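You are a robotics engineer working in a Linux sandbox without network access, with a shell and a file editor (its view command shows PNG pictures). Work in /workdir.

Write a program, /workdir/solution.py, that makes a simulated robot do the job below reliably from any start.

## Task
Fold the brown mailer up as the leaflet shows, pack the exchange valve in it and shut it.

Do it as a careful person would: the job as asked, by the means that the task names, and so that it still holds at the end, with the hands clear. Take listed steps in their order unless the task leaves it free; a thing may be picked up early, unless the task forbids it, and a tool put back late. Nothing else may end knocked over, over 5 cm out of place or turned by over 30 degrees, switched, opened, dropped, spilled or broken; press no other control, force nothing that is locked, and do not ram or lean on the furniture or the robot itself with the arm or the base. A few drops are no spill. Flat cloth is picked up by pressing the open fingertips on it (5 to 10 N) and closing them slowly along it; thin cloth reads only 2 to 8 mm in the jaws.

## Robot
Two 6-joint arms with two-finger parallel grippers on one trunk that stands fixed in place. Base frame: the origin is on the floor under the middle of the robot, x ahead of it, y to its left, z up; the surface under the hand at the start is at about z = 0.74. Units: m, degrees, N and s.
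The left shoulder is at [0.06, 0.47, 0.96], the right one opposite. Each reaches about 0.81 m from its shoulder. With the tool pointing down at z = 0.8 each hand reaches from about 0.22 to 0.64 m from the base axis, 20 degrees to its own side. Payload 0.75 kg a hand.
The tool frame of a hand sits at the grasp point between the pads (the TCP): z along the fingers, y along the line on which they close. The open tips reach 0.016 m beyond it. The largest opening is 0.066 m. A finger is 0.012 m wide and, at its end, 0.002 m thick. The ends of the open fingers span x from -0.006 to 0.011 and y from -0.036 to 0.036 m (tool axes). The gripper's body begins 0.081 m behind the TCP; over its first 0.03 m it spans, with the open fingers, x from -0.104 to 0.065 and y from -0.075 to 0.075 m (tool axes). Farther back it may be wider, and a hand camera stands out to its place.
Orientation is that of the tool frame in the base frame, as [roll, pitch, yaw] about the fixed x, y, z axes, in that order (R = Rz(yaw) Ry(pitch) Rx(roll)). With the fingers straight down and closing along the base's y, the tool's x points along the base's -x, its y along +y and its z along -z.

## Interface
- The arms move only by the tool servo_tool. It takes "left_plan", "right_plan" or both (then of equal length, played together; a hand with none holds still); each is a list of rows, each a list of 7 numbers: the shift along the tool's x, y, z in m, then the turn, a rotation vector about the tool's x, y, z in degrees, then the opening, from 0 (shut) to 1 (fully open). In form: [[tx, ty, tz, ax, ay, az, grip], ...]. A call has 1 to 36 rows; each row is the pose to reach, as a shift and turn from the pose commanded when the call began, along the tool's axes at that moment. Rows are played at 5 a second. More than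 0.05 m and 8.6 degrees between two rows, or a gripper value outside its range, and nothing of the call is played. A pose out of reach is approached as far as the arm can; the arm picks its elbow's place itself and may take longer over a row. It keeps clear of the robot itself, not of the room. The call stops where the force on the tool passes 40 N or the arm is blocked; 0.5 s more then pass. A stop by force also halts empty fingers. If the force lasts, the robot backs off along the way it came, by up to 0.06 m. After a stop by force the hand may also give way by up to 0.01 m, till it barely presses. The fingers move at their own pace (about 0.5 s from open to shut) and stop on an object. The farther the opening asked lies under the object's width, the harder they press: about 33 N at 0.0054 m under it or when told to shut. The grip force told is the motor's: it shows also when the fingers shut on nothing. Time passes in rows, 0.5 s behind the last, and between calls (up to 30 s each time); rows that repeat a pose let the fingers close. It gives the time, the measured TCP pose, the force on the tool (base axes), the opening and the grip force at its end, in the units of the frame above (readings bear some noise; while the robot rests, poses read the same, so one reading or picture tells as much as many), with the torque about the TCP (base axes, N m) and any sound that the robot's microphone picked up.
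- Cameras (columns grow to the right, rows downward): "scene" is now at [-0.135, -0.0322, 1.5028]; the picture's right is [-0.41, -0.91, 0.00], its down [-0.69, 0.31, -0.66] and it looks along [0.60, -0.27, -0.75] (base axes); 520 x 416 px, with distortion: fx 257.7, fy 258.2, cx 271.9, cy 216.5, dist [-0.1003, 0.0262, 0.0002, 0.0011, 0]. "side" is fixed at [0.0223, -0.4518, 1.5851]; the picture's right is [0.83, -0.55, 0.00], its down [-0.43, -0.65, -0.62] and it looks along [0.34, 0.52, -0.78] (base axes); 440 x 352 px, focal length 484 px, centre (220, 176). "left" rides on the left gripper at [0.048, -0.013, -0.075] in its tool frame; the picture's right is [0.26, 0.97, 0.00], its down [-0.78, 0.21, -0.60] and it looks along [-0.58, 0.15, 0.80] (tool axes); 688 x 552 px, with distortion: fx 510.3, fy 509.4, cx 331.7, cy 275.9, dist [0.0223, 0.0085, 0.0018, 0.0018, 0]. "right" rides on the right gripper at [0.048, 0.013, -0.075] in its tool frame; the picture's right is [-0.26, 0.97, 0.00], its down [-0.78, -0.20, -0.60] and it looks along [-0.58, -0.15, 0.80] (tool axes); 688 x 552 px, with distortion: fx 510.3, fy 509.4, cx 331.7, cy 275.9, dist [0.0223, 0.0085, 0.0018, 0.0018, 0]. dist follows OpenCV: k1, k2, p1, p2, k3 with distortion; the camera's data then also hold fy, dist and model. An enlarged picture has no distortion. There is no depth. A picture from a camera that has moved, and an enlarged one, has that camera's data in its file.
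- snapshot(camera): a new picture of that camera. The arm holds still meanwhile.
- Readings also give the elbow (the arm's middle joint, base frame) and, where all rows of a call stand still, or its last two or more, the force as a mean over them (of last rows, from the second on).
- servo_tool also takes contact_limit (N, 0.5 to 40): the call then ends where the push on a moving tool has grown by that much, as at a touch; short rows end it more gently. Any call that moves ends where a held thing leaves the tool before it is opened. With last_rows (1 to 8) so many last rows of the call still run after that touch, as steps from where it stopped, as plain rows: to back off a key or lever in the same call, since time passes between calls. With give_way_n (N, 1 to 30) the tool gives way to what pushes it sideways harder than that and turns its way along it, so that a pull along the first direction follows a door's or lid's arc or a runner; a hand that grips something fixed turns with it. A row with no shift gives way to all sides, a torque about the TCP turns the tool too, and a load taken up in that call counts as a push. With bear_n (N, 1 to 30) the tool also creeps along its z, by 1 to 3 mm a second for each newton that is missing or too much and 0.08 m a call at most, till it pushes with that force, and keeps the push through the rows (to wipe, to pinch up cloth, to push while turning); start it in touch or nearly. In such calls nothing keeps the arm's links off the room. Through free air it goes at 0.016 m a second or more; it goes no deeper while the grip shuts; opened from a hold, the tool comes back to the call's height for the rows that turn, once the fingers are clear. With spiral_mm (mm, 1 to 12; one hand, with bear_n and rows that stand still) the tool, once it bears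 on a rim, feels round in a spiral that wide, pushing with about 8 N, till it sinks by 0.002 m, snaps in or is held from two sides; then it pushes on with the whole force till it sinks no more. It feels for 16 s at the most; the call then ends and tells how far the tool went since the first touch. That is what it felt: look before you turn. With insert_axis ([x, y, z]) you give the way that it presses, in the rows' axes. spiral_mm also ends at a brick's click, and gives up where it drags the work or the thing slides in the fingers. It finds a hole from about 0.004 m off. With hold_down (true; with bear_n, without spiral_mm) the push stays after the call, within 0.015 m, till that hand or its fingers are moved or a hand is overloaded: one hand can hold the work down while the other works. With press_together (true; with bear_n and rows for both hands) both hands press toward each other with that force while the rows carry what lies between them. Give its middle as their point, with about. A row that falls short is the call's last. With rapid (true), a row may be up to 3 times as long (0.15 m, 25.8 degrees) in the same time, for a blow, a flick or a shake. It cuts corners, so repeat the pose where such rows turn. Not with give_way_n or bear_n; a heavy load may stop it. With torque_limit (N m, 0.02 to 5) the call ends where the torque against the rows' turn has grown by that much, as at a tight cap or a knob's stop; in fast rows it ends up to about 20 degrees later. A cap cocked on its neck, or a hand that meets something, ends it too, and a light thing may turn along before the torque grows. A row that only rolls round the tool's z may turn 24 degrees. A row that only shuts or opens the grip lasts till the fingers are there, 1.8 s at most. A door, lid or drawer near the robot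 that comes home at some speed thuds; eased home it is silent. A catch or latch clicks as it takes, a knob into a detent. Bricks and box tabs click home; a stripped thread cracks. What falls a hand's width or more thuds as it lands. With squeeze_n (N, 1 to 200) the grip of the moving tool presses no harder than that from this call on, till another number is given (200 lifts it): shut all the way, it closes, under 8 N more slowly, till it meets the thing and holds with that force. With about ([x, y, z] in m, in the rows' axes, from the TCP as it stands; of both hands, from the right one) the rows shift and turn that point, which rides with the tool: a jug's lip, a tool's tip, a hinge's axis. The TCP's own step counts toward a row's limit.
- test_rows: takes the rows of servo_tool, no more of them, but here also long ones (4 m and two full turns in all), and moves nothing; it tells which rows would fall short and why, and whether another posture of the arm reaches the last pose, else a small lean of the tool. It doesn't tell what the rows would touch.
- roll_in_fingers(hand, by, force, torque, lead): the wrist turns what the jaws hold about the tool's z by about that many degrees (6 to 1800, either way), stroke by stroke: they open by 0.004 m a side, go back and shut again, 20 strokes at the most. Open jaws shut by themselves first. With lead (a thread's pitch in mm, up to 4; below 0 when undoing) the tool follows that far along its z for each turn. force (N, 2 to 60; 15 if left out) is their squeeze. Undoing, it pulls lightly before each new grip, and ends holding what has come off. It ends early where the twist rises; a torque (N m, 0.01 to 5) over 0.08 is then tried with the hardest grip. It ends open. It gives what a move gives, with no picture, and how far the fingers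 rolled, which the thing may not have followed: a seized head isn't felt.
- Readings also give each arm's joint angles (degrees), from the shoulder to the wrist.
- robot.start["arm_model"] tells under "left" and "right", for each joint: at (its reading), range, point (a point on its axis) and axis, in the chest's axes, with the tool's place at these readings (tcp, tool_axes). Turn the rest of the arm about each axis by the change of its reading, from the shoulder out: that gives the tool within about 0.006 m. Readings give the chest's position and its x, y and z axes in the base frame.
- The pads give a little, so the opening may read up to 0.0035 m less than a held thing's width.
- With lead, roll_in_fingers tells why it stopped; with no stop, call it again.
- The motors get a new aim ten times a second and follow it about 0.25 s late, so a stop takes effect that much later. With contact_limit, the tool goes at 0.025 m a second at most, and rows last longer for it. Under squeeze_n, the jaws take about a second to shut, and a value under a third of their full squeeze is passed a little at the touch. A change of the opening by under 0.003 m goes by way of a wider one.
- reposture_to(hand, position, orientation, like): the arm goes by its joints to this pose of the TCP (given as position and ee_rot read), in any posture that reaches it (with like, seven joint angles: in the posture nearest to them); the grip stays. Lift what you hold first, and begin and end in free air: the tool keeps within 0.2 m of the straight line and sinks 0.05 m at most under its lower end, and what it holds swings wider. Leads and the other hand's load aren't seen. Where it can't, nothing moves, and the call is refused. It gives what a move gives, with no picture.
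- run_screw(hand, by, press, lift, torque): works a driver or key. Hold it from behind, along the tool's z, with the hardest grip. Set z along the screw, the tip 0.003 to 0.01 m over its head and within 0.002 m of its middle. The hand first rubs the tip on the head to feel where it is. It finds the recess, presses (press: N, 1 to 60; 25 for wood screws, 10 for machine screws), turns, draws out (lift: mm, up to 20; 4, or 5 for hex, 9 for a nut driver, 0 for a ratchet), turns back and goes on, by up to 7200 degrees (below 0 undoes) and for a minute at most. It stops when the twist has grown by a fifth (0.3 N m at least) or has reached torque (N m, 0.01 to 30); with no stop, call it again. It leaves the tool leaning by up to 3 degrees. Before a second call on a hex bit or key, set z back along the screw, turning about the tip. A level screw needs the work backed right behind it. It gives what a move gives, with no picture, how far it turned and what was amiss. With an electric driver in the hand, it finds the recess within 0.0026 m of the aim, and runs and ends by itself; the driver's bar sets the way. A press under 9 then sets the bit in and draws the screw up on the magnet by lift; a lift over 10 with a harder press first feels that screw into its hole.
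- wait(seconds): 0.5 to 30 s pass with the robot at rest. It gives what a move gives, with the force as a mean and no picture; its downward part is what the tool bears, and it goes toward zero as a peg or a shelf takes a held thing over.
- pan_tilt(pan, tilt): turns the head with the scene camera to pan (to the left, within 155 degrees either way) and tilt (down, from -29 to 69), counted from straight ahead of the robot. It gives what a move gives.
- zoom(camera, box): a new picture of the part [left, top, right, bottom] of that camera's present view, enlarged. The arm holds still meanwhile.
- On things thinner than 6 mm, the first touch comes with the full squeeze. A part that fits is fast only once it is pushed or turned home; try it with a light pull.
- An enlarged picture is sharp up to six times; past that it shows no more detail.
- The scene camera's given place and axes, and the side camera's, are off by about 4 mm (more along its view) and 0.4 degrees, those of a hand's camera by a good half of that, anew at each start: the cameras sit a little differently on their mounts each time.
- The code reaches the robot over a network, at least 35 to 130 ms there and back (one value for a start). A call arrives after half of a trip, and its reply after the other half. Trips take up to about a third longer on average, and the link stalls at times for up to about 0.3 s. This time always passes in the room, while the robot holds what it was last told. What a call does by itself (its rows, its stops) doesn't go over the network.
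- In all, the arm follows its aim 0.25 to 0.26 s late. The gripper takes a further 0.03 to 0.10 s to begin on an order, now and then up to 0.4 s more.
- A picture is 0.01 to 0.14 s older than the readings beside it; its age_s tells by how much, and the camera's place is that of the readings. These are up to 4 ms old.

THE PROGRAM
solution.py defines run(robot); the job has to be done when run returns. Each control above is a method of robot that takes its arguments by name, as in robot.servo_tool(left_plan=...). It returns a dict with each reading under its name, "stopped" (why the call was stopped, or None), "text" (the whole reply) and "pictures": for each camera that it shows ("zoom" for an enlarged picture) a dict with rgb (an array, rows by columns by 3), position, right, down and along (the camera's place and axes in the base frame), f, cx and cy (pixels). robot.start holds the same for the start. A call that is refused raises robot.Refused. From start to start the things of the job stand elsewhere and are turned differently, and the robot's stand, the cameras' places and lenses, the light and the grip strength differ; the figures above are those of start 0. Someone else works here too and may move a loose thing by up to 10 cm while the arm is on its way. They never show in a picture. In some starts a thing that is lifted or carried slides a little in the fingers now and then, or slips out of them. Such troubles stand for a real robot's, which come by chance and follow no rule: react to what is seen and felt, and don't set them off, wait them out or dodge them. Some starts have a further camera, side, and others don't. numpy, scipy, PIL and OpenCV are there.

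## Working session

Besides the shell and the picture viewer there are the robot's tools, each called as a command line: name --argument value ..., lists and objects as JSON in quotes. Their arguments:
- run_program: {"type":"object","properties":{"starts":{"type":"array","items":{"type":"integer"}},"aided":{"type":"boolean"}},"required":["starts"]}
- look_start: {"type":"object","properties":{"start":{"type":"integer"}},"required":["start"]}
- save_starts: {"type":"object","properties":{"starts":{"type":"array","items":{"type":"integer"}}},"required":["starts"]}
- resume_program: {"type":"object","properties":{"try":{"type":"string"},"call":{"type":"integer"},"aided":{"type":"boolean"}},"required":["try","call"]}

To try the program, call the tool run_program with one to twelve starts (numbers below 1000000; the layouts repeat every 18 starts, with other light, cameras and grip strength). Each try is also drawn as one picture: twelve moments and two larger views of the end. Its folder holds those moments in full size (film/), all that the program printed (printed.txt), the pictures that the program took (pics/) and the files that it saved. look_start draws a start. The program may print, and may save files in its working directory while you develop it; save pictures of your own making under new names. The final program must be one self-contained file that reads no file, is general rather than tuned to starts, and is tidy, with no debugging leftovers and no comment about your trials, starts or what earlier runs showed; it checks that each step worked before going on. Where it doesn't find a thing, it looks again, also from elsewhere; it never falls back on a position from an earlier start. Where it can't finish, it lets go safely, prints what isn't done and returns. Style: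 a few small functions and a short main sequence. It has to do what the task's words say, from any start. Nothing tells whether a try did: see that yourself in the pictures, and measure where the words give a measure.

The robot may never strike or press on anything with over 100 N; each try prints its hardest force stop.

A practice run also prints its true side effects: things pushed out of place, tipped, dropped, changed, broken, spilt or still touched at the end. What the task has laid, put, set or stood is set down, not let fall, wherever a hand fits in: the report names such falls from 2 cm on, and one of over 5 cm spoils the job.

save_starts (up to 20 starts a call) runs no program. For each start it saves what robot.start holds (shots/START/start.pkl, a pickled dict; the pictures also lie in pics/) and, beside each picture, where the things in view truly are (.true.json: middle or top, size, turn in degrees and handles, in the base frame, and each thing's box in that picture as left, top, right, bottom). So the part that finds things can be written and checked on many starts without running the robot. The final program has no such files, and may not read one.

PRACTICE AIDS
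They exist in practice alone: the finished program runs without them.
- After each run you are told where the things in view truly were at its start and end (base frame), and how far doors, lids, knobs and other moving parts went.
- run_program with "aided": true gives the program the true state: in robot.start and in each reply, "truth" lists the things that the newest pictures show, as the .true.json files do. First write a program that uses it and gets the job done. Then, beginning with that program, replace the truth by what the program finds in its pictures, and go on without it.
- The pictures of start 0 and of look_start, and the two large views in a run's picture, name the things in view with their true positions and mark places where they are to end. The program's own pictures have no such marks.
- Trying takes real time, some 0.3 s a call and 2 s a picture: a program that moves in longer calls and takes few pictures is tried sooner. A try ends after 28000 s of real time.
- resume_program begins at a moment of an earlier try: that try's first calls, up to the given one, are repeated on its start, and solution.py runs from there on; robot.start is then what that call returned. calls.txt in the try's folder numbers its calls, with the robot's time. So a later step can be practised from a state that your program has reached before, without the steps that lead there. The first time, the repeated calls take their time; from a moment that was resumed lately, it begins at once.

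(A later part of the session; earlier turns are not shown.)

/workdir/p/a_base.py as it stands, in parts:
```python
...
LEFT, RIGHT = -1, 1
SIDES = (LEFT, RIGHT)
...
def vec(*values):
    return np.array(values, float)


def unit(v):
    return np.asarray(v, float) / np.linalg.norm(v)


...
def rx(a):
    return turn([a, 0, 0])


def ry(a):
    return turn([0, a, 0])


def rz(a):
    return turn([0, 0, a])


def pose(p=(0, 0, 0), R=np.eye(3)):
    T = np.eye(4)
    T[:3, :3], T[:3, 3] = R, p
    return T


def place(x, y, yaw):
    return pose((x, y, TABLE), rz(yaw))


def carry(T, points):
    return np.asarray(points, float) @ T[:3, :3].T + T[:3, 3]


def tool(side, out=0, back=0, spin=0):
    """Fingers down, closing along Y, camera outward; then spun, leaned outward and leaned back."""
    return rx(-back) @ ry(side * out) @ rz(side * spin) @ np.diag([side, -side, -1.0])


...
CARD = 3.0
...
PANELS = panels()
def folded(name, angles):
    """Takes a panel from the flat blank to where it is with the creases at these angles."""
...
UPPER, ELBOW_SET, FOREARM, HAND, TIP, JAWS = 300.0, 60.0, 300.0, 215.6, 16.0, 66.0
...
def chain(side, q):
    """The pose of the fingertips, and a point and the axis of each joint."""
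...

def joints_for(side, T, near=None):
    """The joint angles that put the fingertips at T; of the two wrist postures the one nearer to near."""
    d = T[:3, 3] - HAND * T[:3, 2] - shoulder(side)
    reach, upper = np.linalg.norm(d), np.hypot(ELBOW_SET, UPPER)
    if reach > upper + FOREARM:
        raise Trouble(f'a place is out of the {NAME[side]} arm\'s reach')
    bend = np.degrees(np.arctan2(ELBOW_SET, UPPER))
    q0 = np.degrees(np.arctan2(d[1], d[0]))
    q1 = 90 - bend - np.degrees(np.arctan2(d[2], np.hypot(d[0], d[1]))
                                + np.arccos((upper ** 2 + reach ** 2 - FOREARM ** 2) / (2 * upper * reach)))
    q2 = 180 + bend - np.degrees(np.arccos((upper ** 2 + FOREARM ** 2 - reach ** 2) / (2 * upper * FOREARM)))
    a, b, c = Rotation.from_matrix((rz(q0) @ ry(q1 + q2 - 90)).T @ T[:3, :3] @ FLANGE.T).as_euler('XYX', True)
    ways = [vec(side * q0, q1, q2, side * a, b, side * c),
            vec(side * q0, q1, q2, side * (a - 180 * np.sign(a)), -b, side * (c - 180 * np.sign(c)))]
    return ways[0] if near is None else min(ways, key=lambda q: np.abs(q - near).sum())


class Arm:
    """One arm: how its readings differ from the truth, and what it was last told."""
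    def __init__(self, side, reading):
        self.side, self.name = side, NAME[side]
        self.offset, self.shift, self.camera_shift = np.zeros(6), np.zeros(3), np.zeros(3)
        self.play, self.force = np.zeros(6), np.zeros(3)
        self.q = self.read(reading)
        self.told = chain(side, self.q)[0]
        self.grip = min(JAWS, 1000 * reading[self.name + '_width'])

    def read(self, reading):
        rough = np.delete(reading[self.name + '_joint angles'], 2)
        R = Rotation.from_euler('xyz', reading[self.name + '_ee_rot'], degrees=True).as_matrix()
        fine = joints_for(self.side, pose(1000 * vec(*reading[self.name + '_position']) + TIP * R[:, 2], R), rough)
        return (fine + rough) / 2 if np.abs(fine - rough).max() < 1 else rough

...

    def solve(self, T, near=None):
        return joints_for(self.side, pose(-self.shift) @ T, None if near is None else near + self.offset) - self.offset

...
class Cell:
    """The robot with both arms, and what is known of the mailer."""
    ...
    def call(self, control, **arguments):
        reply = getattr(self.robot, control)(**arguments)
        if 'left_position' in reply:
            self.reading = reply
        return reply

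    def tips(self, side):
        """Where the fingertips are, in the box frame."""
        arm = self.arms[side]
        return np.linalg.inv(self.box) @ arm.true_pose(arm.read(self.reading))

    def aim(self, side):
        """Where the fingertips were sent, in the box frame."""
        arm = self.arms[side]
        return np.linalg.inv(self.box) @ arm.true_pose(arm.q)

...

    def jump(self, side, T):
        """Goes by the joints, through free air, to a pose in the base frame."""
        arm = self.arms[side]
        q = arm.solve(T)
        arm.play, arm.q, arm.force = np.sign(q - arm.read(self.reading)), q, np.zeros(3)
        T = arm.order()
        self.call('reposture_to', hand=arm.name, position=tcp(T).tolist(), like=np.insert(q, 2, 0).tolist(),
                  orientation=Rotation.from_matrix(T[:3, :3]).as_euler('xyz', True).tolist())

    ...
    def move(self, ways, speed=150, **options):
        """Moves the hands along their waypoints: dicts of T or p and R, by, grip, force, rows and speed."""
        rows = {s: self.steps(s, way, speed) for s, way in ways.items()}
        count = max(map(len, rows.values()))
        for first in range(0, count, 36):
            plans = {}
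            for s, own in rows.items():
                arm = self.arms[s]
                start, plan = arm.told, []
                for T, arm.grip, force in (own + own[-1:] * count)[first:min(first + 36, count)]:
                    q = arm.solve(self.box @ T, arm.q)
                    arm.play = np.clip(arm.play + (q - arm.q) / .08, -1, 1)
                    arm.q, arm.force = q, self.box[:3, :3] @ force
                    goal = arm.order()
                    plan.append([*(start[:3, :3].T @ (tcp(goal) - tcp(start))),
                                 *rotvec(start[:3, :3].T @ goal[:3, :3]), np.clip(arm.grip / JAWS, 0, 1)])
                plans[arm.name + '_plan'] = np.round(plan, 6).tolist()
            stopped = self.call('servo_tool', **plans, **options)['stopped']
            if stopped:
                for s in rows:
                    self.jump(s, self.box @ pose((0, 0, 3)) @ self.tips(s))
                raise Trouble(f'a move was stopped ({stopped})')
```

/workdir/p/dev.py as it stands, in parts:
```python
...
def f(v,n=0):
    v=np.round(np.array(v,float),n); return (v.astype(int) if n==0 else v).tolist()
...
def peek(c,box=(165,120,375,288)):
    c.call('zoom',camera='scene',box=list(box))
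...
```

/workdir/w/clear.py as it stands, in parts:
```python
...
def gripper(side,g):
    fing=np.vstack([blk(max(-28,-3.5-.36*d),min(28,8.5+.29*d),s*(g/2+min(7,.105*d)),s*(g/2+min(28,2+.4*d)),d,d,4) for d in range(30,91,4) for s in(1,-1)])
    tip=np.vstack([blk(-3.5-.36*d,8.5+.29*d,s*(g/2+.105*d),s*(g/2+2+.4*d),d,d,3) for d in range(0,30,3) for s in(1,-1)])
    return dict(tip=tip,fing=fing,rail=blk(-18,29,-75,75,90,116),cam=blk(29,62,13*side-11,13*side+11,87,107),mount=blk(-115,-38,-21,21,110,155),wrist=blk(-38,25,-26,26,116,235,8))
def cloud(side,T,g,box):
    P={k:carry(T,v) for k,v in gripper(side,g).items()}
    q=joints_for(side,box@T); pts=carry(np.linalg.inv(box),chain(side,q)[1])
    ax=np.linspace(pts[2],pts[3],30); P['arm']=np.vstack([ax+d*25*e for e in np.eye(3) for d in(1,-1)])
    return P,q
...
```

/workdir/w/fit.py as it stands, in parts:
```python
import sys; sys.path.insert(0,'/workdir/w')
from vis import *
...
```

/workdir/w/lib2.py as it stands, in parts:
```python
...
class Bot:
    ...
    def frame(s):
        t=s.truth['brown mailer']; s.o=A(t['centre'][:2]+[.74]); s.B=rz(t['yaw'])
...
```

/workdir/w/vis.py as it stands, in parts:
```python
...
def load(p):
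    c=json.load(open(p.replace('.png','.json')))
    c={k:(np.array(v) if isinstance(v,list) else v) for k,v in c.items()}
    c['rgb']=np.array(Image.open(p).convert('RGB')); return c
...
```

```bash
cd /workdir; python - <<'EOF'
s=open('p/a_base.py').read()
s=s.replace('''    def jump(self, side, T):
        """Goes by the joints, through free air, to a pose in the base frame."""
        arm = self.arms[side]
        q = arm.solve(T)
''','''    def jump(self, side, T, flip=False):
        """Goes by the joints, through free air, to a pose in the base frame; flip bends the wrist the other way."""
        arm = self.arms[side]
        q = arm.solve(T, vec(0, 0, 0, -90, -90, 0) if flip else None, flip)
''')
s=s.replace('''        q = arm.solve(T, vec(0, 0, 0, -90, -90, 0) if flip else None, flip)
''','''        q = arm.solve(T)[int(flip)]
''')
s=s.replace('''def joints_for(side, T, near=None):
    """The joint angles that put the fingertips at T; of the two wrist postures the one nearer to near."""''','''def joints_for(side, T):
    """The two sets of joint angles that put the fingertips at T: with the wrist bent as usual, and flipped."""''')
s=s.replace('''    ways = [vec(side * q0, q1, q2, side * a, b, side * c),
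            vec(side * q0, q1, q2, side * (a - 180 * np.sign(a)), -b, side * (c - 180 * np.sign(c)))]
    return ways[0] if near is None else min(ways, key=lambda q: np.abs(q - near).sum())
''','''    return np.array([(side * q0, q1, q2, side * a, b, side * c),
                     (side * q0, q1, q2, side * (a - 180 * np.sign(a)), -b, side * (c - 180 * np.sign(c)))])


def nearest(postures, q):
    return postures[np.abs(postures - q).sum(1).argmin()]
''')
s=s.replace("fine = joints_for(self.side, pose(1000 * vec(*reading[self.name + '_position']) + TIP * R[:, 2], R), rough)","T = pose(1000 * vec(*reading[self.name + '_position']) + TIP * R[:, 2], R)\n        fine = nearest(joints_for(self.side, T), rough)")
s=s.replace('''    def solve(self, T, near=None):
        return joints_for(self.side, pose(-self.shift) @ T, None if near is None else near + self.offset) - self.offset''','''    def solve(self, T):
        return joints_for(self.side, pose(-self.shift) @ T) - self.offset''')
s=s.replace("q = arm.solve(self.box @ T, arm.q)","q = nearest(arm.solve(self.box @ T), arm.q)")
s=s.replace('''                for s in rows:
                    self.jump(s, self.box @ pose((0, 0, 3)) @ self.tips(s))
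''','''                for s in rows:
                    self.arms[s].rest(self.reading)
''')
s=s.replace('''        self.play, self.force = np.zeros(6), np.zeros(3)
        self.q = self.read(reading)
        self.told = chain(side, self.q)[0]
''','''        self.rest(reading)

    def rest(self, reading):
        """At the start and after a stop, the arm is told to be where it is."""
        self.play, self.force = np.zeros(6), np.zeros(3)
        self.q = self.read(reading)
        self.told = chain(self.side, self.q)[0]
''')
open('p/a_base.py','w').write(s)
s=open('w/clear.py').read()
s=s.replace("q=joints_for(side,box@T);","q=joints_for(side,box@T)[0];")
open('w/clear.py','w').write(s)
EOF
cat > p/c_steps.py <<'EOF'


# ---------------------------------------------------------------- moves

FREE = dict(force=(0, 0, 0), rows=2)


def corner(R, grip=0, toward=(0, 0, -1)):
    """From the middle of the fingertips to the lowest inner corner of the finger that lies that way."""
    y = R[:, 1] * np.sign(R[:, 1] @ toward + 1e-9)
    return y * grip / 2 + R[:, 0] * (2.5 + 6 * np.clip(-10 * R[2, 0], -1, 1))


def rest_place(side):
    return vec(side * 290, -15, 200)


def enter(c, side, R, flip=False):
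    """Takes up an orientation out at the side, where the hand has room to swing."""
    c.jump(side, c.box @ pose(rest_place(side), R), flip)


def park(c, *sides):
    c.move({s: [dict(p=rest_place(s))] for s in sides}, speed=190)


def press(c, spots, force):
    """Puts shut fingertips on the card and presses; spots gives (x, y, orientation) for each hand."""
    ways = {}
    for s, (x, y, R) in spots.items():
        enter(c, s, R)
        p = vec(x, y, CARD + 2 * abs(R[2, 1])) - corner(R)
        ways[s] = [dict(p=p + (0, 0, 130), grip=0), dict(p=p + (0, 0, 10)), dict(p=p, speed=30),
                   dict(force=(0, 0, -force), rows=3)]
    c.move(ways)


def let_go(c, *sides):
    c.move({s: [FREE, dict(by=vec(0, 0, 10), speed=50), dict(by=vec(0, 0, 120)), dict(p=rest_place(s), speed=190)]
            for s in sides})


def drag(c, goal):
    """Slides the blank over the table with a fingertip on each outer side wall."""
    press(c, {s: (s * 128, 0, tool(s, 25)) for s in SIDES}, 6)
    step = np.linalg.inv(c.box) @ goal
    ways = {}
    for s in SIDES:
        T = step @ c.aim(s)
        along = T[:3, 3] - c.aim(s)[:3, 3]
        ways[s] = [dict(force=2.5 * unit(along) - (0, 0, 6)), dict(T=T, rows=15)]
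    c.move(ways, speed=100)
    c.box = goal
    let_go(c, *SIDES)


def pry(c, side, panel, crease, spot, inward, R, push, upto):
    """Lifts a flat panel by friction: a fingertip pushes on its cut edge and swings up round the crease.

    The other hand is pressing the blank down and takes up most of the push.
    """
    inward, spot = unit(inward), vec(*spot, 0)
    off = corner(R, JAWS, -inward)
    start = spot - 5 * inward - off
    c.move({side: [dict(p=start + (0, 0, 110), R=R, grip=JAWS), dict(p=start + (0, 0, 8)),
                   dict(p=start - (0, 0, 1), speed=20), dict(force=(0, 0, -3), rows=2)]})
    table = vec(0, 0, c.tips(side)[2, 3] + off[2])
    hold = c.box[:3, :3].T @ c.arms[-side].force
    way = [dict(p=start + table, force=(0, 0, -1.5), rows=2), dict(p=spot + table - off, rows=3),
           dict(force=push * inward - (0, 0, 1.5), rows=4)]
    _, away, at, _ = PANELS[crease]
    lever = spot[:2] @ away - at
    peak = 2 * np.ptp(PANELS[crease][3] @ away[::-1]) / lever
    for a in range(3, upto + 1, 3):
        T = folded(panel, {**c.angles, crease: a})
        force = np.interp(a, (30, 60), (push, push / 2)) * inward + (0, 0, peak * np.interp(a, (0, 15, 25, 45), (.3, 1, 1, .55)))
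        way.append(dict(p=carry(T, spot) + table - off, force=T[:3, :3] @ force))
    c.move({side: way, -side: [dict(rows=5), dict(force=hold - .6 * push * inward, rows=4), dict(rows=10),
                               dict(force=hold, rows=max(1, len(way) - 13))]})
    tell(c,'pry %.1f'%table[2],SIDES)


def raise_lid(c):
    press(c, {RIGHT: (-10, -28, tool(RIGHT, 40, -8))}, 18)
    R = rz(19) @ tool(LEFT, 35, 10)
    enter(c, LEFT, R)
    pry(c, LEFT, 'lid', 'back', (-100, 220), (.33, -.94, 0), R, 10, 93)
    c.call('wait', seconds=3)
    c.move({LEFT: [FREE, dict(by=vec(-70, 0, 50)), dict(p=rest_place(LEFT))]})
    let_go(c, RIGHT)


def fold_front(c):
    press(c, {RIGHT: (-5, 10, tool(RIGHT, 35, 5, 80))}, 20)
    R = tool(LEFT, 28, -8)
    enter(c, LEFT, R)
    pry(c, LEFT, 'front', 'front', (-45, -117), (0, 1, 0), R, 19, 45)
    off = corner(R, JAWS, (0, -1, 0))

    def on_face(a, push):
        T = folded('front', {'front': a})
        return dict(p=carry(T, (-45, np.interp(a, (55, 100), (-112, -103)), 0)) - off, force=T[:3, 2] * push)

    c.move({LEFT: [on_face(a, 3.5) for a in range(55, 151, 5)]})
    tell(c,'over',SIDES)
    c.call('wait', seconds=8); tell(c)
    c.move({LEFT: [on_face(a, 0) for a in range(140, 69, -10)] + [dict(by=vec(-20, 0, 90)), dict(p=rest_place(LEFT))]})
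    let_go(c, RIGHT)


def fold_back(c):
    press(c, {RIGHT: (20, -25, tool(RIGHT, 20, 0, 75))}, 15)
    grasp = pose((-102, 197, CARD / 2), rx(-90) @ tool(LEFT, 70))

    def at(a, down=0):
        T = folded('lid', {'back': a})
        return dict(T=T @ grasp, force=T[:3, 2] * 1.5 * (down > 0) - T[:3, 1] * down)

    a = c.angles['back']
    T = at(a)['T']
    enter(c, LEFT, T[:3, :3], flip=True)
    c.move({LEFT: [dict(p=T[:3, 3] - (70, 0, 0), grip=JAWS), dict(T=T, speed=80), dict(grip=0), dict(rows=2)]})
    tell(c,'pinch',SIDES)
    c.move({LEFT: [at(b, np.interp(b, (60, 95), (0, 5))) for b in np.linspace(a, 95, 12)]}); tell(c,'95',SIDES)
    let_go(c, RIGHT)
    c.move({LEFT: [at(b, np.interp(b, (95, 148), (5, 1))) for b in np.linspace(100, 148, 12)]}); tell(c,'148',[LEFT]); peek(c)
    c.call('wait', seconds=8)
    c.move({LEFT: [at(b) for b in np.linspace(143, 88, 10)] + [dict(grip=JAWS), dict(by=vec(-70, 0, 0))]})
    park(c, LEFT)


def fold_ears(c, s):
    press(c, {-s: (-s * 128, 0, tool(-s, 25))}, 15)
    for wall, y, R, upto in (('back', 92, tool(s, 58), 140), ('front', -90, tool(s, 20, 0, 45), 150)):
        ear = (wall + ' ear', s)

        def at(a, push=0):
            T = folded(ear, {**c.angles, ear: a})
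            return dict(p=carry(T, (s * 134, y, -6)), force=T[:3, 2] * push)

        enter(c, s, R)
        first = at(-15)['p']
        c.move({s: [dict(p=first + (s * 60, 0, 70 if wall == 'back' else 110), grip=0), dict(p=first + (s * 25, 0, 15)),
                    dict(p=first)] + [at(a, 1.5) for a in range(0, upto + 1, 10)]}, speed=100)
        tell(c,wall,[s]); c.call('wait', seconds=6)
        c.move({s: [at(a) for a in range(upto - 15, 59, -15)] + [dict(by=vec(s * 50, 0, 60)), dict(p=rest_place(s))]})
    let_go(c, -s)


def fold_side(c, s):
    press(c, {-s: (-s * 10, -20, tool(-s, 20, 0, 75))}, 18)
    inner, top, outer = ('inner', s), ('top', s), ('outer', s)

    def hand(lean):
        return ry(s * lean) @ tool(s, 0, np.interp(lean, (5, 45), (12, 0)), 90)

    enter(c, s, hand(45), flip=True)
    pry(c, s, inner, top, (s * 219, 0), (-s, 0, 0), hand(45), 13, 48)
    c.move({s: [FREE, dict(by=vec(s * 45, 0, 5))]})
    tell(c,'free')

    def at(o, m, r, lean, push=0):
        T = folded(inner, {outer: o, top: m / 2, inner: m / 2})
        p, R = carry(T, (s * (163 + r), -30, 0)), hand(lean)
        grip = 0 if o < 90 else min(JAWS, (100 - s * p[0]) / np.cos(np.radians(lean)), 1.6 * (m - 30))
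        return dict(p=p - corner(R, grip, (-s, 0, 0)), R=R, grip=grip, force=T[:3, 2] * push)

    way = [dict(p=(s * 235, -30, 8), grip=0, R=hand(50)), dict(p=(s * 208, -30, 7), speed=40)]
    way += [at(o, 30, np.interp(o, (0, 45), (48, 40)), 50, 1.5) for o in range(6, 91, 6)]
    c.move({s: way}); tell(c,'outer up',[s])
    for part in (range(40,91,10),range(100,141,10),range(150,181,5)):
        c.move({s: [at(90, m, 40, np.interp(m, (30, 70, 90, 135, 170), (50, 40, 28, 15, 4))) for m in part]}); tell(c,'roll',[s]); peek(c)
    c.move({s: [dict(grip=0), dict(rows=3)]}); tell(c,'pinch',[s])
    c.move({s: [dict(grip=35), dict(by=vec(0, 0, 90)), dict(p=rest_place(s), R=hand(25))]})
    let_go(c, -s)
EOF
cat > p/e4.py <<'EOF'
def run(robot):
    c=setup(robot)
    drag(c,place(320,45,-90)); look(c,'dragged')
    raise_lid(c); look(c,'lid')
    drag(c,place(380,30,-90)); look(c,'dragged')
    fold_front(c); look(c,'front')
    fold_back(c); look(c,'back')
    for s in SIDES: fold_ears(c,s); look(c,'ears')
    for s in SIDES: fold_side(c,s); look(c,'side')
EOF
cat > w/dry.py <<'EOF'
# dry run: joints, slab, table, hand-hand
import sys,pickle,inspect; sys.path.insert(0,'/workdir/w')
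import clear
src=''.join(open(f).read() for f in ['/workdir/p/a_base.py','/workdir/p/c_steps.py']+sys.argv[1:2]); exec(src)
st=pickle.load(open('/workdir/shots/4/start.pkl','rb')); LOG={}
class Rob:
    start=st
    def __getattr__(s,n): return lambda **k:{'stopped':None}
Cell.tips=Cell.aim
_o=Arm.order
def order(a):
    fn=[f.function for f in inspect.stack(0) if f.filename=='<string>']; step=fn[fn.index('run')-1]; c=C
    L=LOG.setdefault((step,a.side,'F' if a.q[4]<0 else 'N'),dict(q=[],step=0,slab=999,tab=999,hh=999)); L['q'].append(a.q)
    if 'jump' not in fn: L['step']=max(L['step'],abs(a.q-a.prev).max())
    a.prev=a.q
    G=lambda b:{k:carry(chain(b.side,b.q)[0],v[::7]) for k,v in clear.gripper(b.side,b.grip).items()}
    g=G(a); W=np.vstack(list(g.values())); L['slab']=min(L['slab'],np.hypot(np.maximum(W[:,0]-176,0),np.maximum(W[:,2]-835,0)).min())
    L['tab']=min(L['tab'],min(v[:,2].min() for k,v in g.items() if k not in('tip','fing'))-740)
    L['hh']=min(L['hh'],cKDTree(W).query(np.vstack(list(G(c.arms[-a.side]).values())))[0].min())
    return _o(a)
Arm.order=order
def setup(r):
    global C; C=Cell(r); C.box=place(320,20,-85); return C
def look(c,tag=''): c.angles.update({'lid':{'back':42},'front':{'front':88},'back':{'back':88}}.get(tag,{}))
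tell=peek=lambda *a:None
run(Rob())
for k,L in LOG.items():
    q=np.array(L['q']); print(*k,'q3 %d..%d q4 %d..%d q5 %d..%d'%tuple(np.c_[q.min(0),q.max(0)][3:].ravel()),'q2max %d step %d slab %d table %d hands %d'%(q[:,2].max(),L['step'],L['slab'],L['tab'],L['hh']))
EOF
python w/dry.py p/e4.py
```

```text
drag -1 N q3 26..56 q4 19..62 q5 -101..-59 q2max 135 step 10 slab 52 table 68 hands 111
drag 1 N q3 24..44 q4 24..60 q5 -87..-56 q2max 125 step 5 slab 68 table 68 hands 111
raise_lid 1 N q3 32..81 q4 12..46 q5 -108..-57 q2max 136 step 15 slab 29 table 42 hands 44
raise_lid -1 N q3 39..50 q4 38..62 q5 -86..-60 q2max 136 step 7 slab 142 table 55 hands 44
fold_front 1 N q3 34..45 q4 37..62 q5 -172..-138 q2max 116 step 9 slab 98 table 33 hands 37
fold_front -1 N q3 22..62 q4 10..54 q5 -99..-54 q2max 127 step 14 slab 26 table 60 hands 24
fold_back 1 N q3 13..21 q4 38..60 q5 -150..-116 q2max 113 step 7 slab 58 table 62 hands 96
fold_back -1 F q3 -116..-38 q4 -94..-58 q5 -59..109 q2max 139 step 11 slab 38 table 14 hands 99
fold_ears 1 N q3 20..98 q4 27..65 q5 -142..-63 q2max 127 step 5 slab 64 table 39 hands 98
fold_ears -1 N q3 21..95 q4 25..73 q5 -147..-72 q2max 127 step 5 slab 61 table 39 hands 101
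fold_side 1 N q3 13..21 q4 40..60 q5 -150..-115 q2max 113 step 8 slab 63 table 62 hands 122
fold_side -1 F q3 -167..-90 q4 -69..-33 q5 -70..40 q2max 131 step 15 slab 56 table 7 hands 1
fold_side -1 N q3 16..22 q4 34..62 q5 -160..-122 q2max 117 step 6 slab 62 table 62 hands 122
fold_side 1 F q3 -167..-82 q4 -74..-31 q5 -67..45 q2max 128 step 16 slab 56 table 7 hands 2
```

```bash
cd /workdir && ls -la . p w && cat mk && cat p/a_base.py
```

```text
.:
total 72
drwxr-xr-x  9 agent agent  4096 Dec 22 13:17 .
drwxr-xr-x 22 root  root   4096 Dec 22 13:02 ..
drwxr-xr-x  2 agent agent  4096 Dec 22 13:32 __pycache__
-rwxr-xr-x  1 agent agent   365 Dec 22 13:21 mk
drwxr-xr-x  2 agent agent  4096 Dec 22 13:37 p
drwxr-xr-x  2 agent agent  4096 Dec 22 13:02 pics
drwxr-xr-x 25 agent agent  4096 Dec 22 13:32 runs
drwxr-xr-x 20 agent agent  4096 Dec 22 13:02 shots
-rw-r--r--  1 agent agent 26318 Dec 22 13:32 solution.py
drwxr-xr-x  3 agent agent  4096 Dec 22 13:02 start0
drwxr-xr-x  2 agent agent  4096 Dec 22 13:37 w

p:
total 48
drwxr-xr-x 2 agent agent  4096 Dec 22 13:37 .
drwxr-xr-x 9 agent agent  4096 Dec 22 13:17 ..
-rw-r--r-- 1 agent agent 11950 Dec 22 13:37 a_base.py
-rw-r--r-- 1 agent agent  7443 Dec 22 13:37 c_steps.py
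-rw-r--r-- 1 agent agent  2929 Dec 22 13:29 dev.py
-rw-r--r-- 1 agent agent  1808 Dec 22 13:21 e1.py
-rw-r--r-- 1 agent agent  1932 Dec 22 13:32 e2.py
-rw-r--r-- 1 agent agent   516 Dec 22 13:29 e3.py
-rw-r--r-- 1 agent agent   335 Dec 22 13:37 e4.py

w:
total 9056
drwxr-xr-x 2 agent agent    4096 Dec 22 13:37 .
drwxr-xr-x 9 agent agent    4096 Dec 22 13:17 ..
-rw-r--r-- 1 agent agent 1460579 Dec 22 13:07 a.png
-rw-r--r-- 1 agent agent 1104665 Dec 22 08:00 b.png
-rw-r--r-- 1 agent agent     530 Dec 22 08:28 c4.py
-rw-r--r-- 1 agent agent    1380 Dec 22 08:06 cal1.py
-rw-r--r-- 1 agent agent    1712 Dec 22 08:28 cal2.py
-rw-r--r-- 1 agent agent    2609 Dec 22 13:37 clear.py
-rw-r--r-- 1 agent agent    1646 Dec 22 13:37 dry.py
-rw-r--r-- 1 agent agent     961 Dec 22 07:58 e1.py
-rw-r--r-- 1 agent agent    1211 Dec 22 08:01 e2.py
-rw-r--r-- 1 agent agent    1120 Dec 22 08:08 e3.py
-rw-r--r-- 1 agent agent     783 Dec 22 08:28 e4.py
-rw-r--r-- 1 agent agent     818 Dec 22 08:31 e5.py
-rw-r--r-- 1 agent agent    1501 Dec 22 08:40 e6.py
-rw-r--r-- 1 agent agent    1590 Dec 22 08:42 e7.py
-rw-r--r-- 1 agent agent    1686 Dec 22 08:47 e8.py
-rw-r--r-- 1 agent agent    1409 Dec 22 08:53 e9.py
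-rw-r--r-- 1 agent agent    3967 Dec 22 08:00 fit.py
-rw-r--r-- 1 agent agent    1464 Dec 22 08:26 fr.py
-rw-r--r-- 1 agent agent    1181 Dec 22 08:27 fr2.py
-rw-r--r-- 1 agent agent 2035424 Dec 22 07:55 leaf.png
-rw-r--r-- 1 agent agent    3902 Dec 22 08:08 lib.py
-rw-r--r-- 1 agent agent    6233 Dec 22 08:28 lib2.py
-rw-r--r-- 1 agent agent     828 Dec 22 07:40 m1.py
-rw-r--r-- 1 agent agent    1053 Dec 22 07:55 m2.py
-rw-r--r-- 1 agent agent 1510182 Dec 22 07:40 scenes0.png
-rw-r--r-- 1 agent agent 1513146 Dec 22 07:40 scenes1.png
-rw-r--r-- 1 agent agent 1528119 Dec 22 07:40 scenes2.png
-rw-r--r-- 1 agent agent     360 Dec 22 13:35 t.py
-rw-r--r-- 1 agent agent    1025 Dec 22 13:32 t2.py
-rw-r--r-- 1 agent agent    1757 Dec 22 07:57 vis.py
#!/bin/bash
# mk file.py [run call]
cd /workdir; cat p/a_base.py $(ls p/b_*.py 2>/dev/null) p/dev.py p/c_steps.py "$1" > solution.py
if [ -n "$2" ]; then python -c "
import pickle,base64,glob
d=glob.glob('runs/%03d_*'%int('$2'))[0]; print('RESUME=',base64.b64encode(pickle.load(open(d+'/states.pkl','rb'))[$3]))" >> solution.py; fi
python -m py_compile solution.py
"""Folds the roll-end mailer as its leaflet shows, packs the exchange valve and shuts the lid.

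Lengths are in mm and angles in degrees. Most poses are given in the box frame: its origin is on the
table under the middle of the box's bottom, X points to the right, Y to the lid and Z up.
"""
import cv2
import numpy as np
from scipy.optimize import least_squares
from scipy.spatial import cKDTree
from scipy.spatial.transform import Rotation

TABLE = 740.0
LEFT, RIGHT = -1, 1
SIDES = (LEFT, RIGHT)
NAME = {LEFT: 'left', RIGHT: 'right'}


class Trouble(Exception):
    """A step did not go as it should."""


# ---------------------------------------------------------------- poses

def vec(*values):
    return np.array(values, float)


def unit(v):
    return np.asarray(v, float) / np.linalg.norm(v)


def turn(rotvec):
    return Rotation.from_rotvec(rotvec, degrees=True).as_matrix()


def rotvec(R):
    return Rotation.from_matrix(R).as_rotvec(degrees=True)


def rx(a):
    return turn([a, 0, 0])


def ry(a):
    return turn([0, a, 0])


def rz(a):
    return turn([0, 0, a])


def pose(p=(0, 0, 0), R=np.eye(3)):
    T = np.eye(4)
    T[:3, :3], T[:3, 3] = R, p
    return T


def place(x, y, yaw):
    return pose((x, y, TABLE), rz(yaw))


def carry(T, points):
    return np.asarray(points, float) @ T[:3, :3].T + T[:3, 3]


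def tool(side, out=0, back=0, spin=0):
    """Fingers down, closing along Y, camera outward; then spun, leaned outward and leaned back."""
    return rx(-back) @ ry(side * out) @ rz(side * spin) @ np.diag([side, -side, -1.0])


# ---------------------------------------------------------------- the mailer

CARD = 3.0
WALL = [(-95, 59), (95, 59), (95, 117), (-95, 117)]
NOTCH = [(10.6, 117), (9, 111), (5, 107.5), (0, 106.3), (-5, 107.5), (-9, 111), (-10.6, 117)]
EAR = [(95, 62.4), (146, 62.4), (149.8, 66), (149.8, 99.2), (124, 113.3), (95, 115.3)]
INNER = [(163, 57), (219, 53.5), (219, 42.5), (222.3, 40.5), (222.3, 22), (219, 20)]
WING = [(87.2, 119.3), (94, 120), (100, 122.7), (106, 127), (112, 133), (124, 148.5), (136, 168),
        (136, 207.5), (87.2, 224.5)]
FLAP = [(82.5, 231.3), (82.5, 260), (81, 269), (76, 277), (69, 281.7), (60, 283)]


def panels():
    """name -> (parent, direction away from the crease, the crease's place on it, outline when flat)"""
    def rect(x0, x1, y0, y1):
        return np.array([(x0, y0), (x1, y0), (x1, y1), (x0, y1)], float)

    table = {
        'bottom': (None, (0, 0), 0, rect(-98.3, 98.3, -59, 59)),
        'front': ('bottom', (0, -1), 59, np.array(WALL[:3] + NOTCH + WALL[3:]) * (1, -1)),
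        'back': ('bottom', (0, 1), 59, rect(-95, 95, 59, 117.2)),
        'lid': ('back', (0, 1), 117.2, rect(-87.2, 87.2, 117.2, 231.3)),
        'flap': ('lid', (0, 1), 231.3, np.vstack([FLAP, np.array(FLAP[::-1]) * (-1, 1)]))}
    for s in SIDES:
        for name, parent, at, outline in (
                ('front ear', 'front', 95, np.array(EAR) * (1, -1)),
                ('back ear', 'back', 95, np.array(EAR)),
                ('outer', 'bottom', 98.3, rect(98.3, 156.4, -60.5, 60.5)),
                ('top', ('outer', s), 156.4, rect(156.4, 163, -57, 57)),
                ('inner', ('top', s), 163, np.vstack([INNER, np.array(INNER[::-1]) * (1, -1)])),
                ('wing', 'lid', 87.2, np.array(WING))):
            table[name, s] = (parent, (s, 0), at, outline * (s, 1))
    return table


PANELS = panels()


def folded(name, angles):
    """Takes a panel from the flat blank to where it is with the creases at these angles."""
    parent, away, at, _ = PANELS[name]
    if parent is None:
        return np.eye(4)
    R = turn(vec(away[1], -away[0], 0) * angles.get(name, 0))
    crease = vec(away[0] * at, away[1] * at, CARD / 2)
    return folded(parent, angles) @ pose(crease - R @ crease, R)


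# ---------------------------------------------------------------- the arms

UPPER, ELBOW_SET, FOREARM, HAND, TIP, JAWS = 300.0, 60.0, 300.0, 215.6, 16.0, 66.0
FLANGE = ry(90)
SAG = vec(0, .17, .15, .8, .5, .5)          # degrees a joint hangs, per N m of weight
SOFT = vec(.53, .23, .215, 1, .7, 1.2)      # degrees a joint gives, per N m of load
STICK = vec(.25, .15, .42, .12, .12, .25)   # degrees a joint trails by its friction
STICK_LOAD = vec(0, .085, 0, 0, 0, 0)       # and per N m of weight


def shoulder(side):
    return vec(60, -470 * side, 960)


def chain(side, q):
    """The pose of the fingertips, and a point and the axis of each joint."""
    top = shoulder(side)
    R0 = rz(side * q[0])
    R1 = R0 @ ry(q[1])
    R2 = R1 @ ry(q[2] - 90)
    R3 = R2 @ rx(side * q[3])
    R4 = R3 @ ry(q[4])
    R = R4 @ rx(side * q[5]) @ FLANGE
    elbow = top + R1 @ (ELBOW_SET, 0, UPPER)
    wrist = elbow + FOREARM * R2[:, 0]
    axes = [side * R0[:, 2], R0[:, 1], R1[:, 1], side * R2[:, 0], R3[:, 1], side * R4[:, 0]]
    return pose(wrist + HAND * R[:, 2], R), np.array([top, top, elbow, wrist, wrist, wrist]), np.array(axes)


def joints_for(side, T):
    """The two sets of joint angles that put the fingertips at T: with the wrist bent as usual, and flipped."""
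    d = T[:3, 3] - HAND * T[:3, 2] - shoulder(side)
    reach, upper = np.linalg.norm(d), np.hypot(ELBOW_SET, UPPER)
    if reach > upper + FOREARM:
        raise Trouble(f'a place is out of the {NAME[side]} arm\'s reach')
    bend = np.degrees(np.arctan2(ELBOW_SET, UPPER))
    q0 = np.degrees(np.arctan2(d[1], d[0]))
    q1 = 90 - bend - np.degrees(np.arctan2(d[2], np.hypot(d[0], d[1]))
                                + np.arccos((upper ** 2 + reach ** 2 - FOREARM ** 2) / (2 * upper * reach)))
    q2 = 180 + bend - np.degrees(np.arccos((upper ** 2 + FOREARM ** 2 - reach ** 2) / (2 * upper * FOREARM)))
    a, b, c = Rotation.from_matrix((rz(q0) @ ry(q1 + q2 - 90)).T @ T[:3, :3] @ FLANGE.T).as_euler('XYX', True)
    return np.array([(side * q0, q1, q2, side * a, b, side * c),
                     (side * q0, q1, q2, side * (a - 180 * np.sign(a)), -b, side * (c - 180 * np.sign(c)))])


def nearest(postures, q):
    return postures[np.abs(postures - q).sum(1).argmin()]


class Arm:
    """One arm: how its readings differ from the truth, and what it was last told."""

    def __init__(self, side, reading):
        self.side, self.name = side, NAME[side]
        self.offset, self.shift, self.camera_shift = np.zeros(6), np.zeros(3), np.zeros(3)
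        self.rest(reading)

    def rest(self, reading):
        """At the start and after a stop, the arm is told to be where it is."""
        self.play, self.force = np.zeros(6), np.zeros(3)
        self.q = self.read(reading)
        self.told = chain(self.side, self.q)[0]
        self.grip = min(JAWS, 1000 * reading[self.name + '_width'])

    def read(self, reading):
        rough = np.delete(reading[self.name + '_joint angles'], 2)
        R = Rotation.from_euler('xyz', reading[self.name + '_ee_rot'], degrees=True).as_matrix()
        T = pose(1000 * vec(*reading[self.name + '_position']) + TIP * R[:, 2], R)
        fine = nearest(joints_for(self.side, T), rough)
        return (fine + rough) / 2 if np.abs(fine - rough).max() < 1 else rough

    def true_pose(self, q):
        return pose(self.shift) @ chain(self.side, q + self.offset)[0]

    def solve(self, T):
        return joints_for(self.side, pose(-self.shift) @ T) - self.offset

    def order(self):
        """The pose to ask for, so that the soft joints come to rest at self.q, pushing with self.force."""
        T, points, axes = chain(self.side, self.q)
        masses = ((1, .8, points[1:3].mean(0)), (2, .7, points[2:4].mean(0)),
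                  (5, .85, points[3] + 75 * T[:3, 2] - 10 * T[:3, 0]))
        weight = sum(np.cross(axes, at - points)[:, 2] * -9.81e-3 * kg * (np.arange(6) <= last)
                     for last, kg, at in masses)
        load = np.cross(axes, T[:3, 3] - points) @ self.force / 1000
        lead = SOFT * load - SAG * weight + self.play * (STICK + STICK_LOAD * np.abs(weight))
        self.told = chain(self.side, self.q + lead)[0]
        return self.told


def tcp(T):
    return (T[:3, 3] - TIP * T[:3, 2]) / 1000


class Cell:
    """The robot with both arms, and what is known of the mailer."""

    def __init__(self, robot):
        self.robot, self.reading = robot, robot.start
        self.arms = {s: Arm(s, robot.start) for s in SIDES}
        self.box, self.angles = place(0, 0, -90), {}

    def call(self, control, **arguments):
        reply = getattr(self.robot, control)(**arguments)
        if 'left_position' in reply:
            self.reading = reply
        return reply

    def tips(self, side):
        """Where the fingertips are, in the box frame."""
        arm = self.arms[side]
        return np.linalg.inv(self.box) @ arm.true_pose(arm.read(self.reading))

    def aim(self, side):
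        """Where the fingertips were sent, in the box frame."""
        arm = self.arms[side]
        return np.linalg.inv(self.box) @ arm.true_pose(arm.q)

    def width(self, side):
        return 1000 * self.reading[NAME[side] + '_width']

    def jump(self, side, T, flip=False):
        """Goes by the joints, through free air, to a pose in the base frame; flip bends the wrist the other way."""
        arm = self.arms[side]
        q = arm.solve(T)[int(flip)]
        arm.play, arm.q, arm.force = np.sign(q - arm.read(self.reading)), q, np.zeros(3)
        T = arm.order()
        self.call('reposture_to', hand=arm.name, position=tcp(T).tolist(), like=np.insert(q, 2, 0).tolist(),
                  orientation=Rotation.from_matrix(T[:3, :3]).as_euler('xyz', True).tolist())

    def steps(self, side, way, speed):
        """Cuts a list of waypoints into rows of (pose, opening, force), all in the box frame."""
        arm, rows = self.arms[side], []
        T, grip, force = self.aim(side), arm.grip, self.box[:3, :3].T @ arm.force
        for point in way:
            goal = point['T'] if 'T' in point else pose(point.get('p', T[:3, 3]), point.get('R', T[:3, :3]))
            shift = goal[:3, 3] + point.get('by', 0) - T[:3, 3]
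            spin = rotvec(T[:3, :3].T @ goal[:3, :3])
            opening, push = point.get('grip', grip) - grip, np.subtract(point.get('force', force), force)
            count = max(point.get('rows', 1), int(np.ceil(max(
                np.linalg.norm(shift) * 5 / point.get('speed', speed) + np.linalg.norm(push) / 10,
                np.linalg.norm(spin) / 6.5 + np.linalg.norm(push) / 20))))
            rows += [(pose(T[:3, 3] + shift * k, T[:3, :3] @ turn(spin * k)), grip + opening * k, force + push * k)
                     for k in np.arange(1, count + 1) / count]
            T, grip, force = rows[-1]
        return rows

    def move(self, ways, speed=150, **options):
        """Moves the hands along their waypoints: dicts of T or p and R, by, grip, force, rows and speed."""
        rows = {s: self.steps(s, way, speed) for s, way in ways.items()}
        count = max(map(len, rows.values()))
        for first in range(0, count, 36):
            plans = {}
            for s, own in rows.items():
                arm = self.arms[s]
                start, plan = arm.told, []
                for T, arm.grip, force in (own + own[-1:] * count)[first:min(first + 36, count)]:
                    q = nearest(arm.solve(self.box @ T), arm.q)
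                    arm.play = np.clip(arm.play + (q - arm.q) / .08, -1, 1)
                    arm.q, arm.force = q, self.box[:3, :3] @ force
                    goal = arm.order()
                    plan.append([*(start[:3, :3].T @ (tcp(goal) - tcp(start))),
                                 *rotvec(start[:3, :3].T @ goal[:3, :3]), np.clip(arm.grip / JAWS, 0, 1)])
                plans[arm.name + '_plan'] = np.round(plan, 6).tolist()
            stopped = self.call('servo_tool', **plans, **options)['stopped']
            if stopped:
                for s in rows:
                    self.arms[s].rest(self.reading)
                raise Trouble(f'a move was stopped ({stopped})')
```

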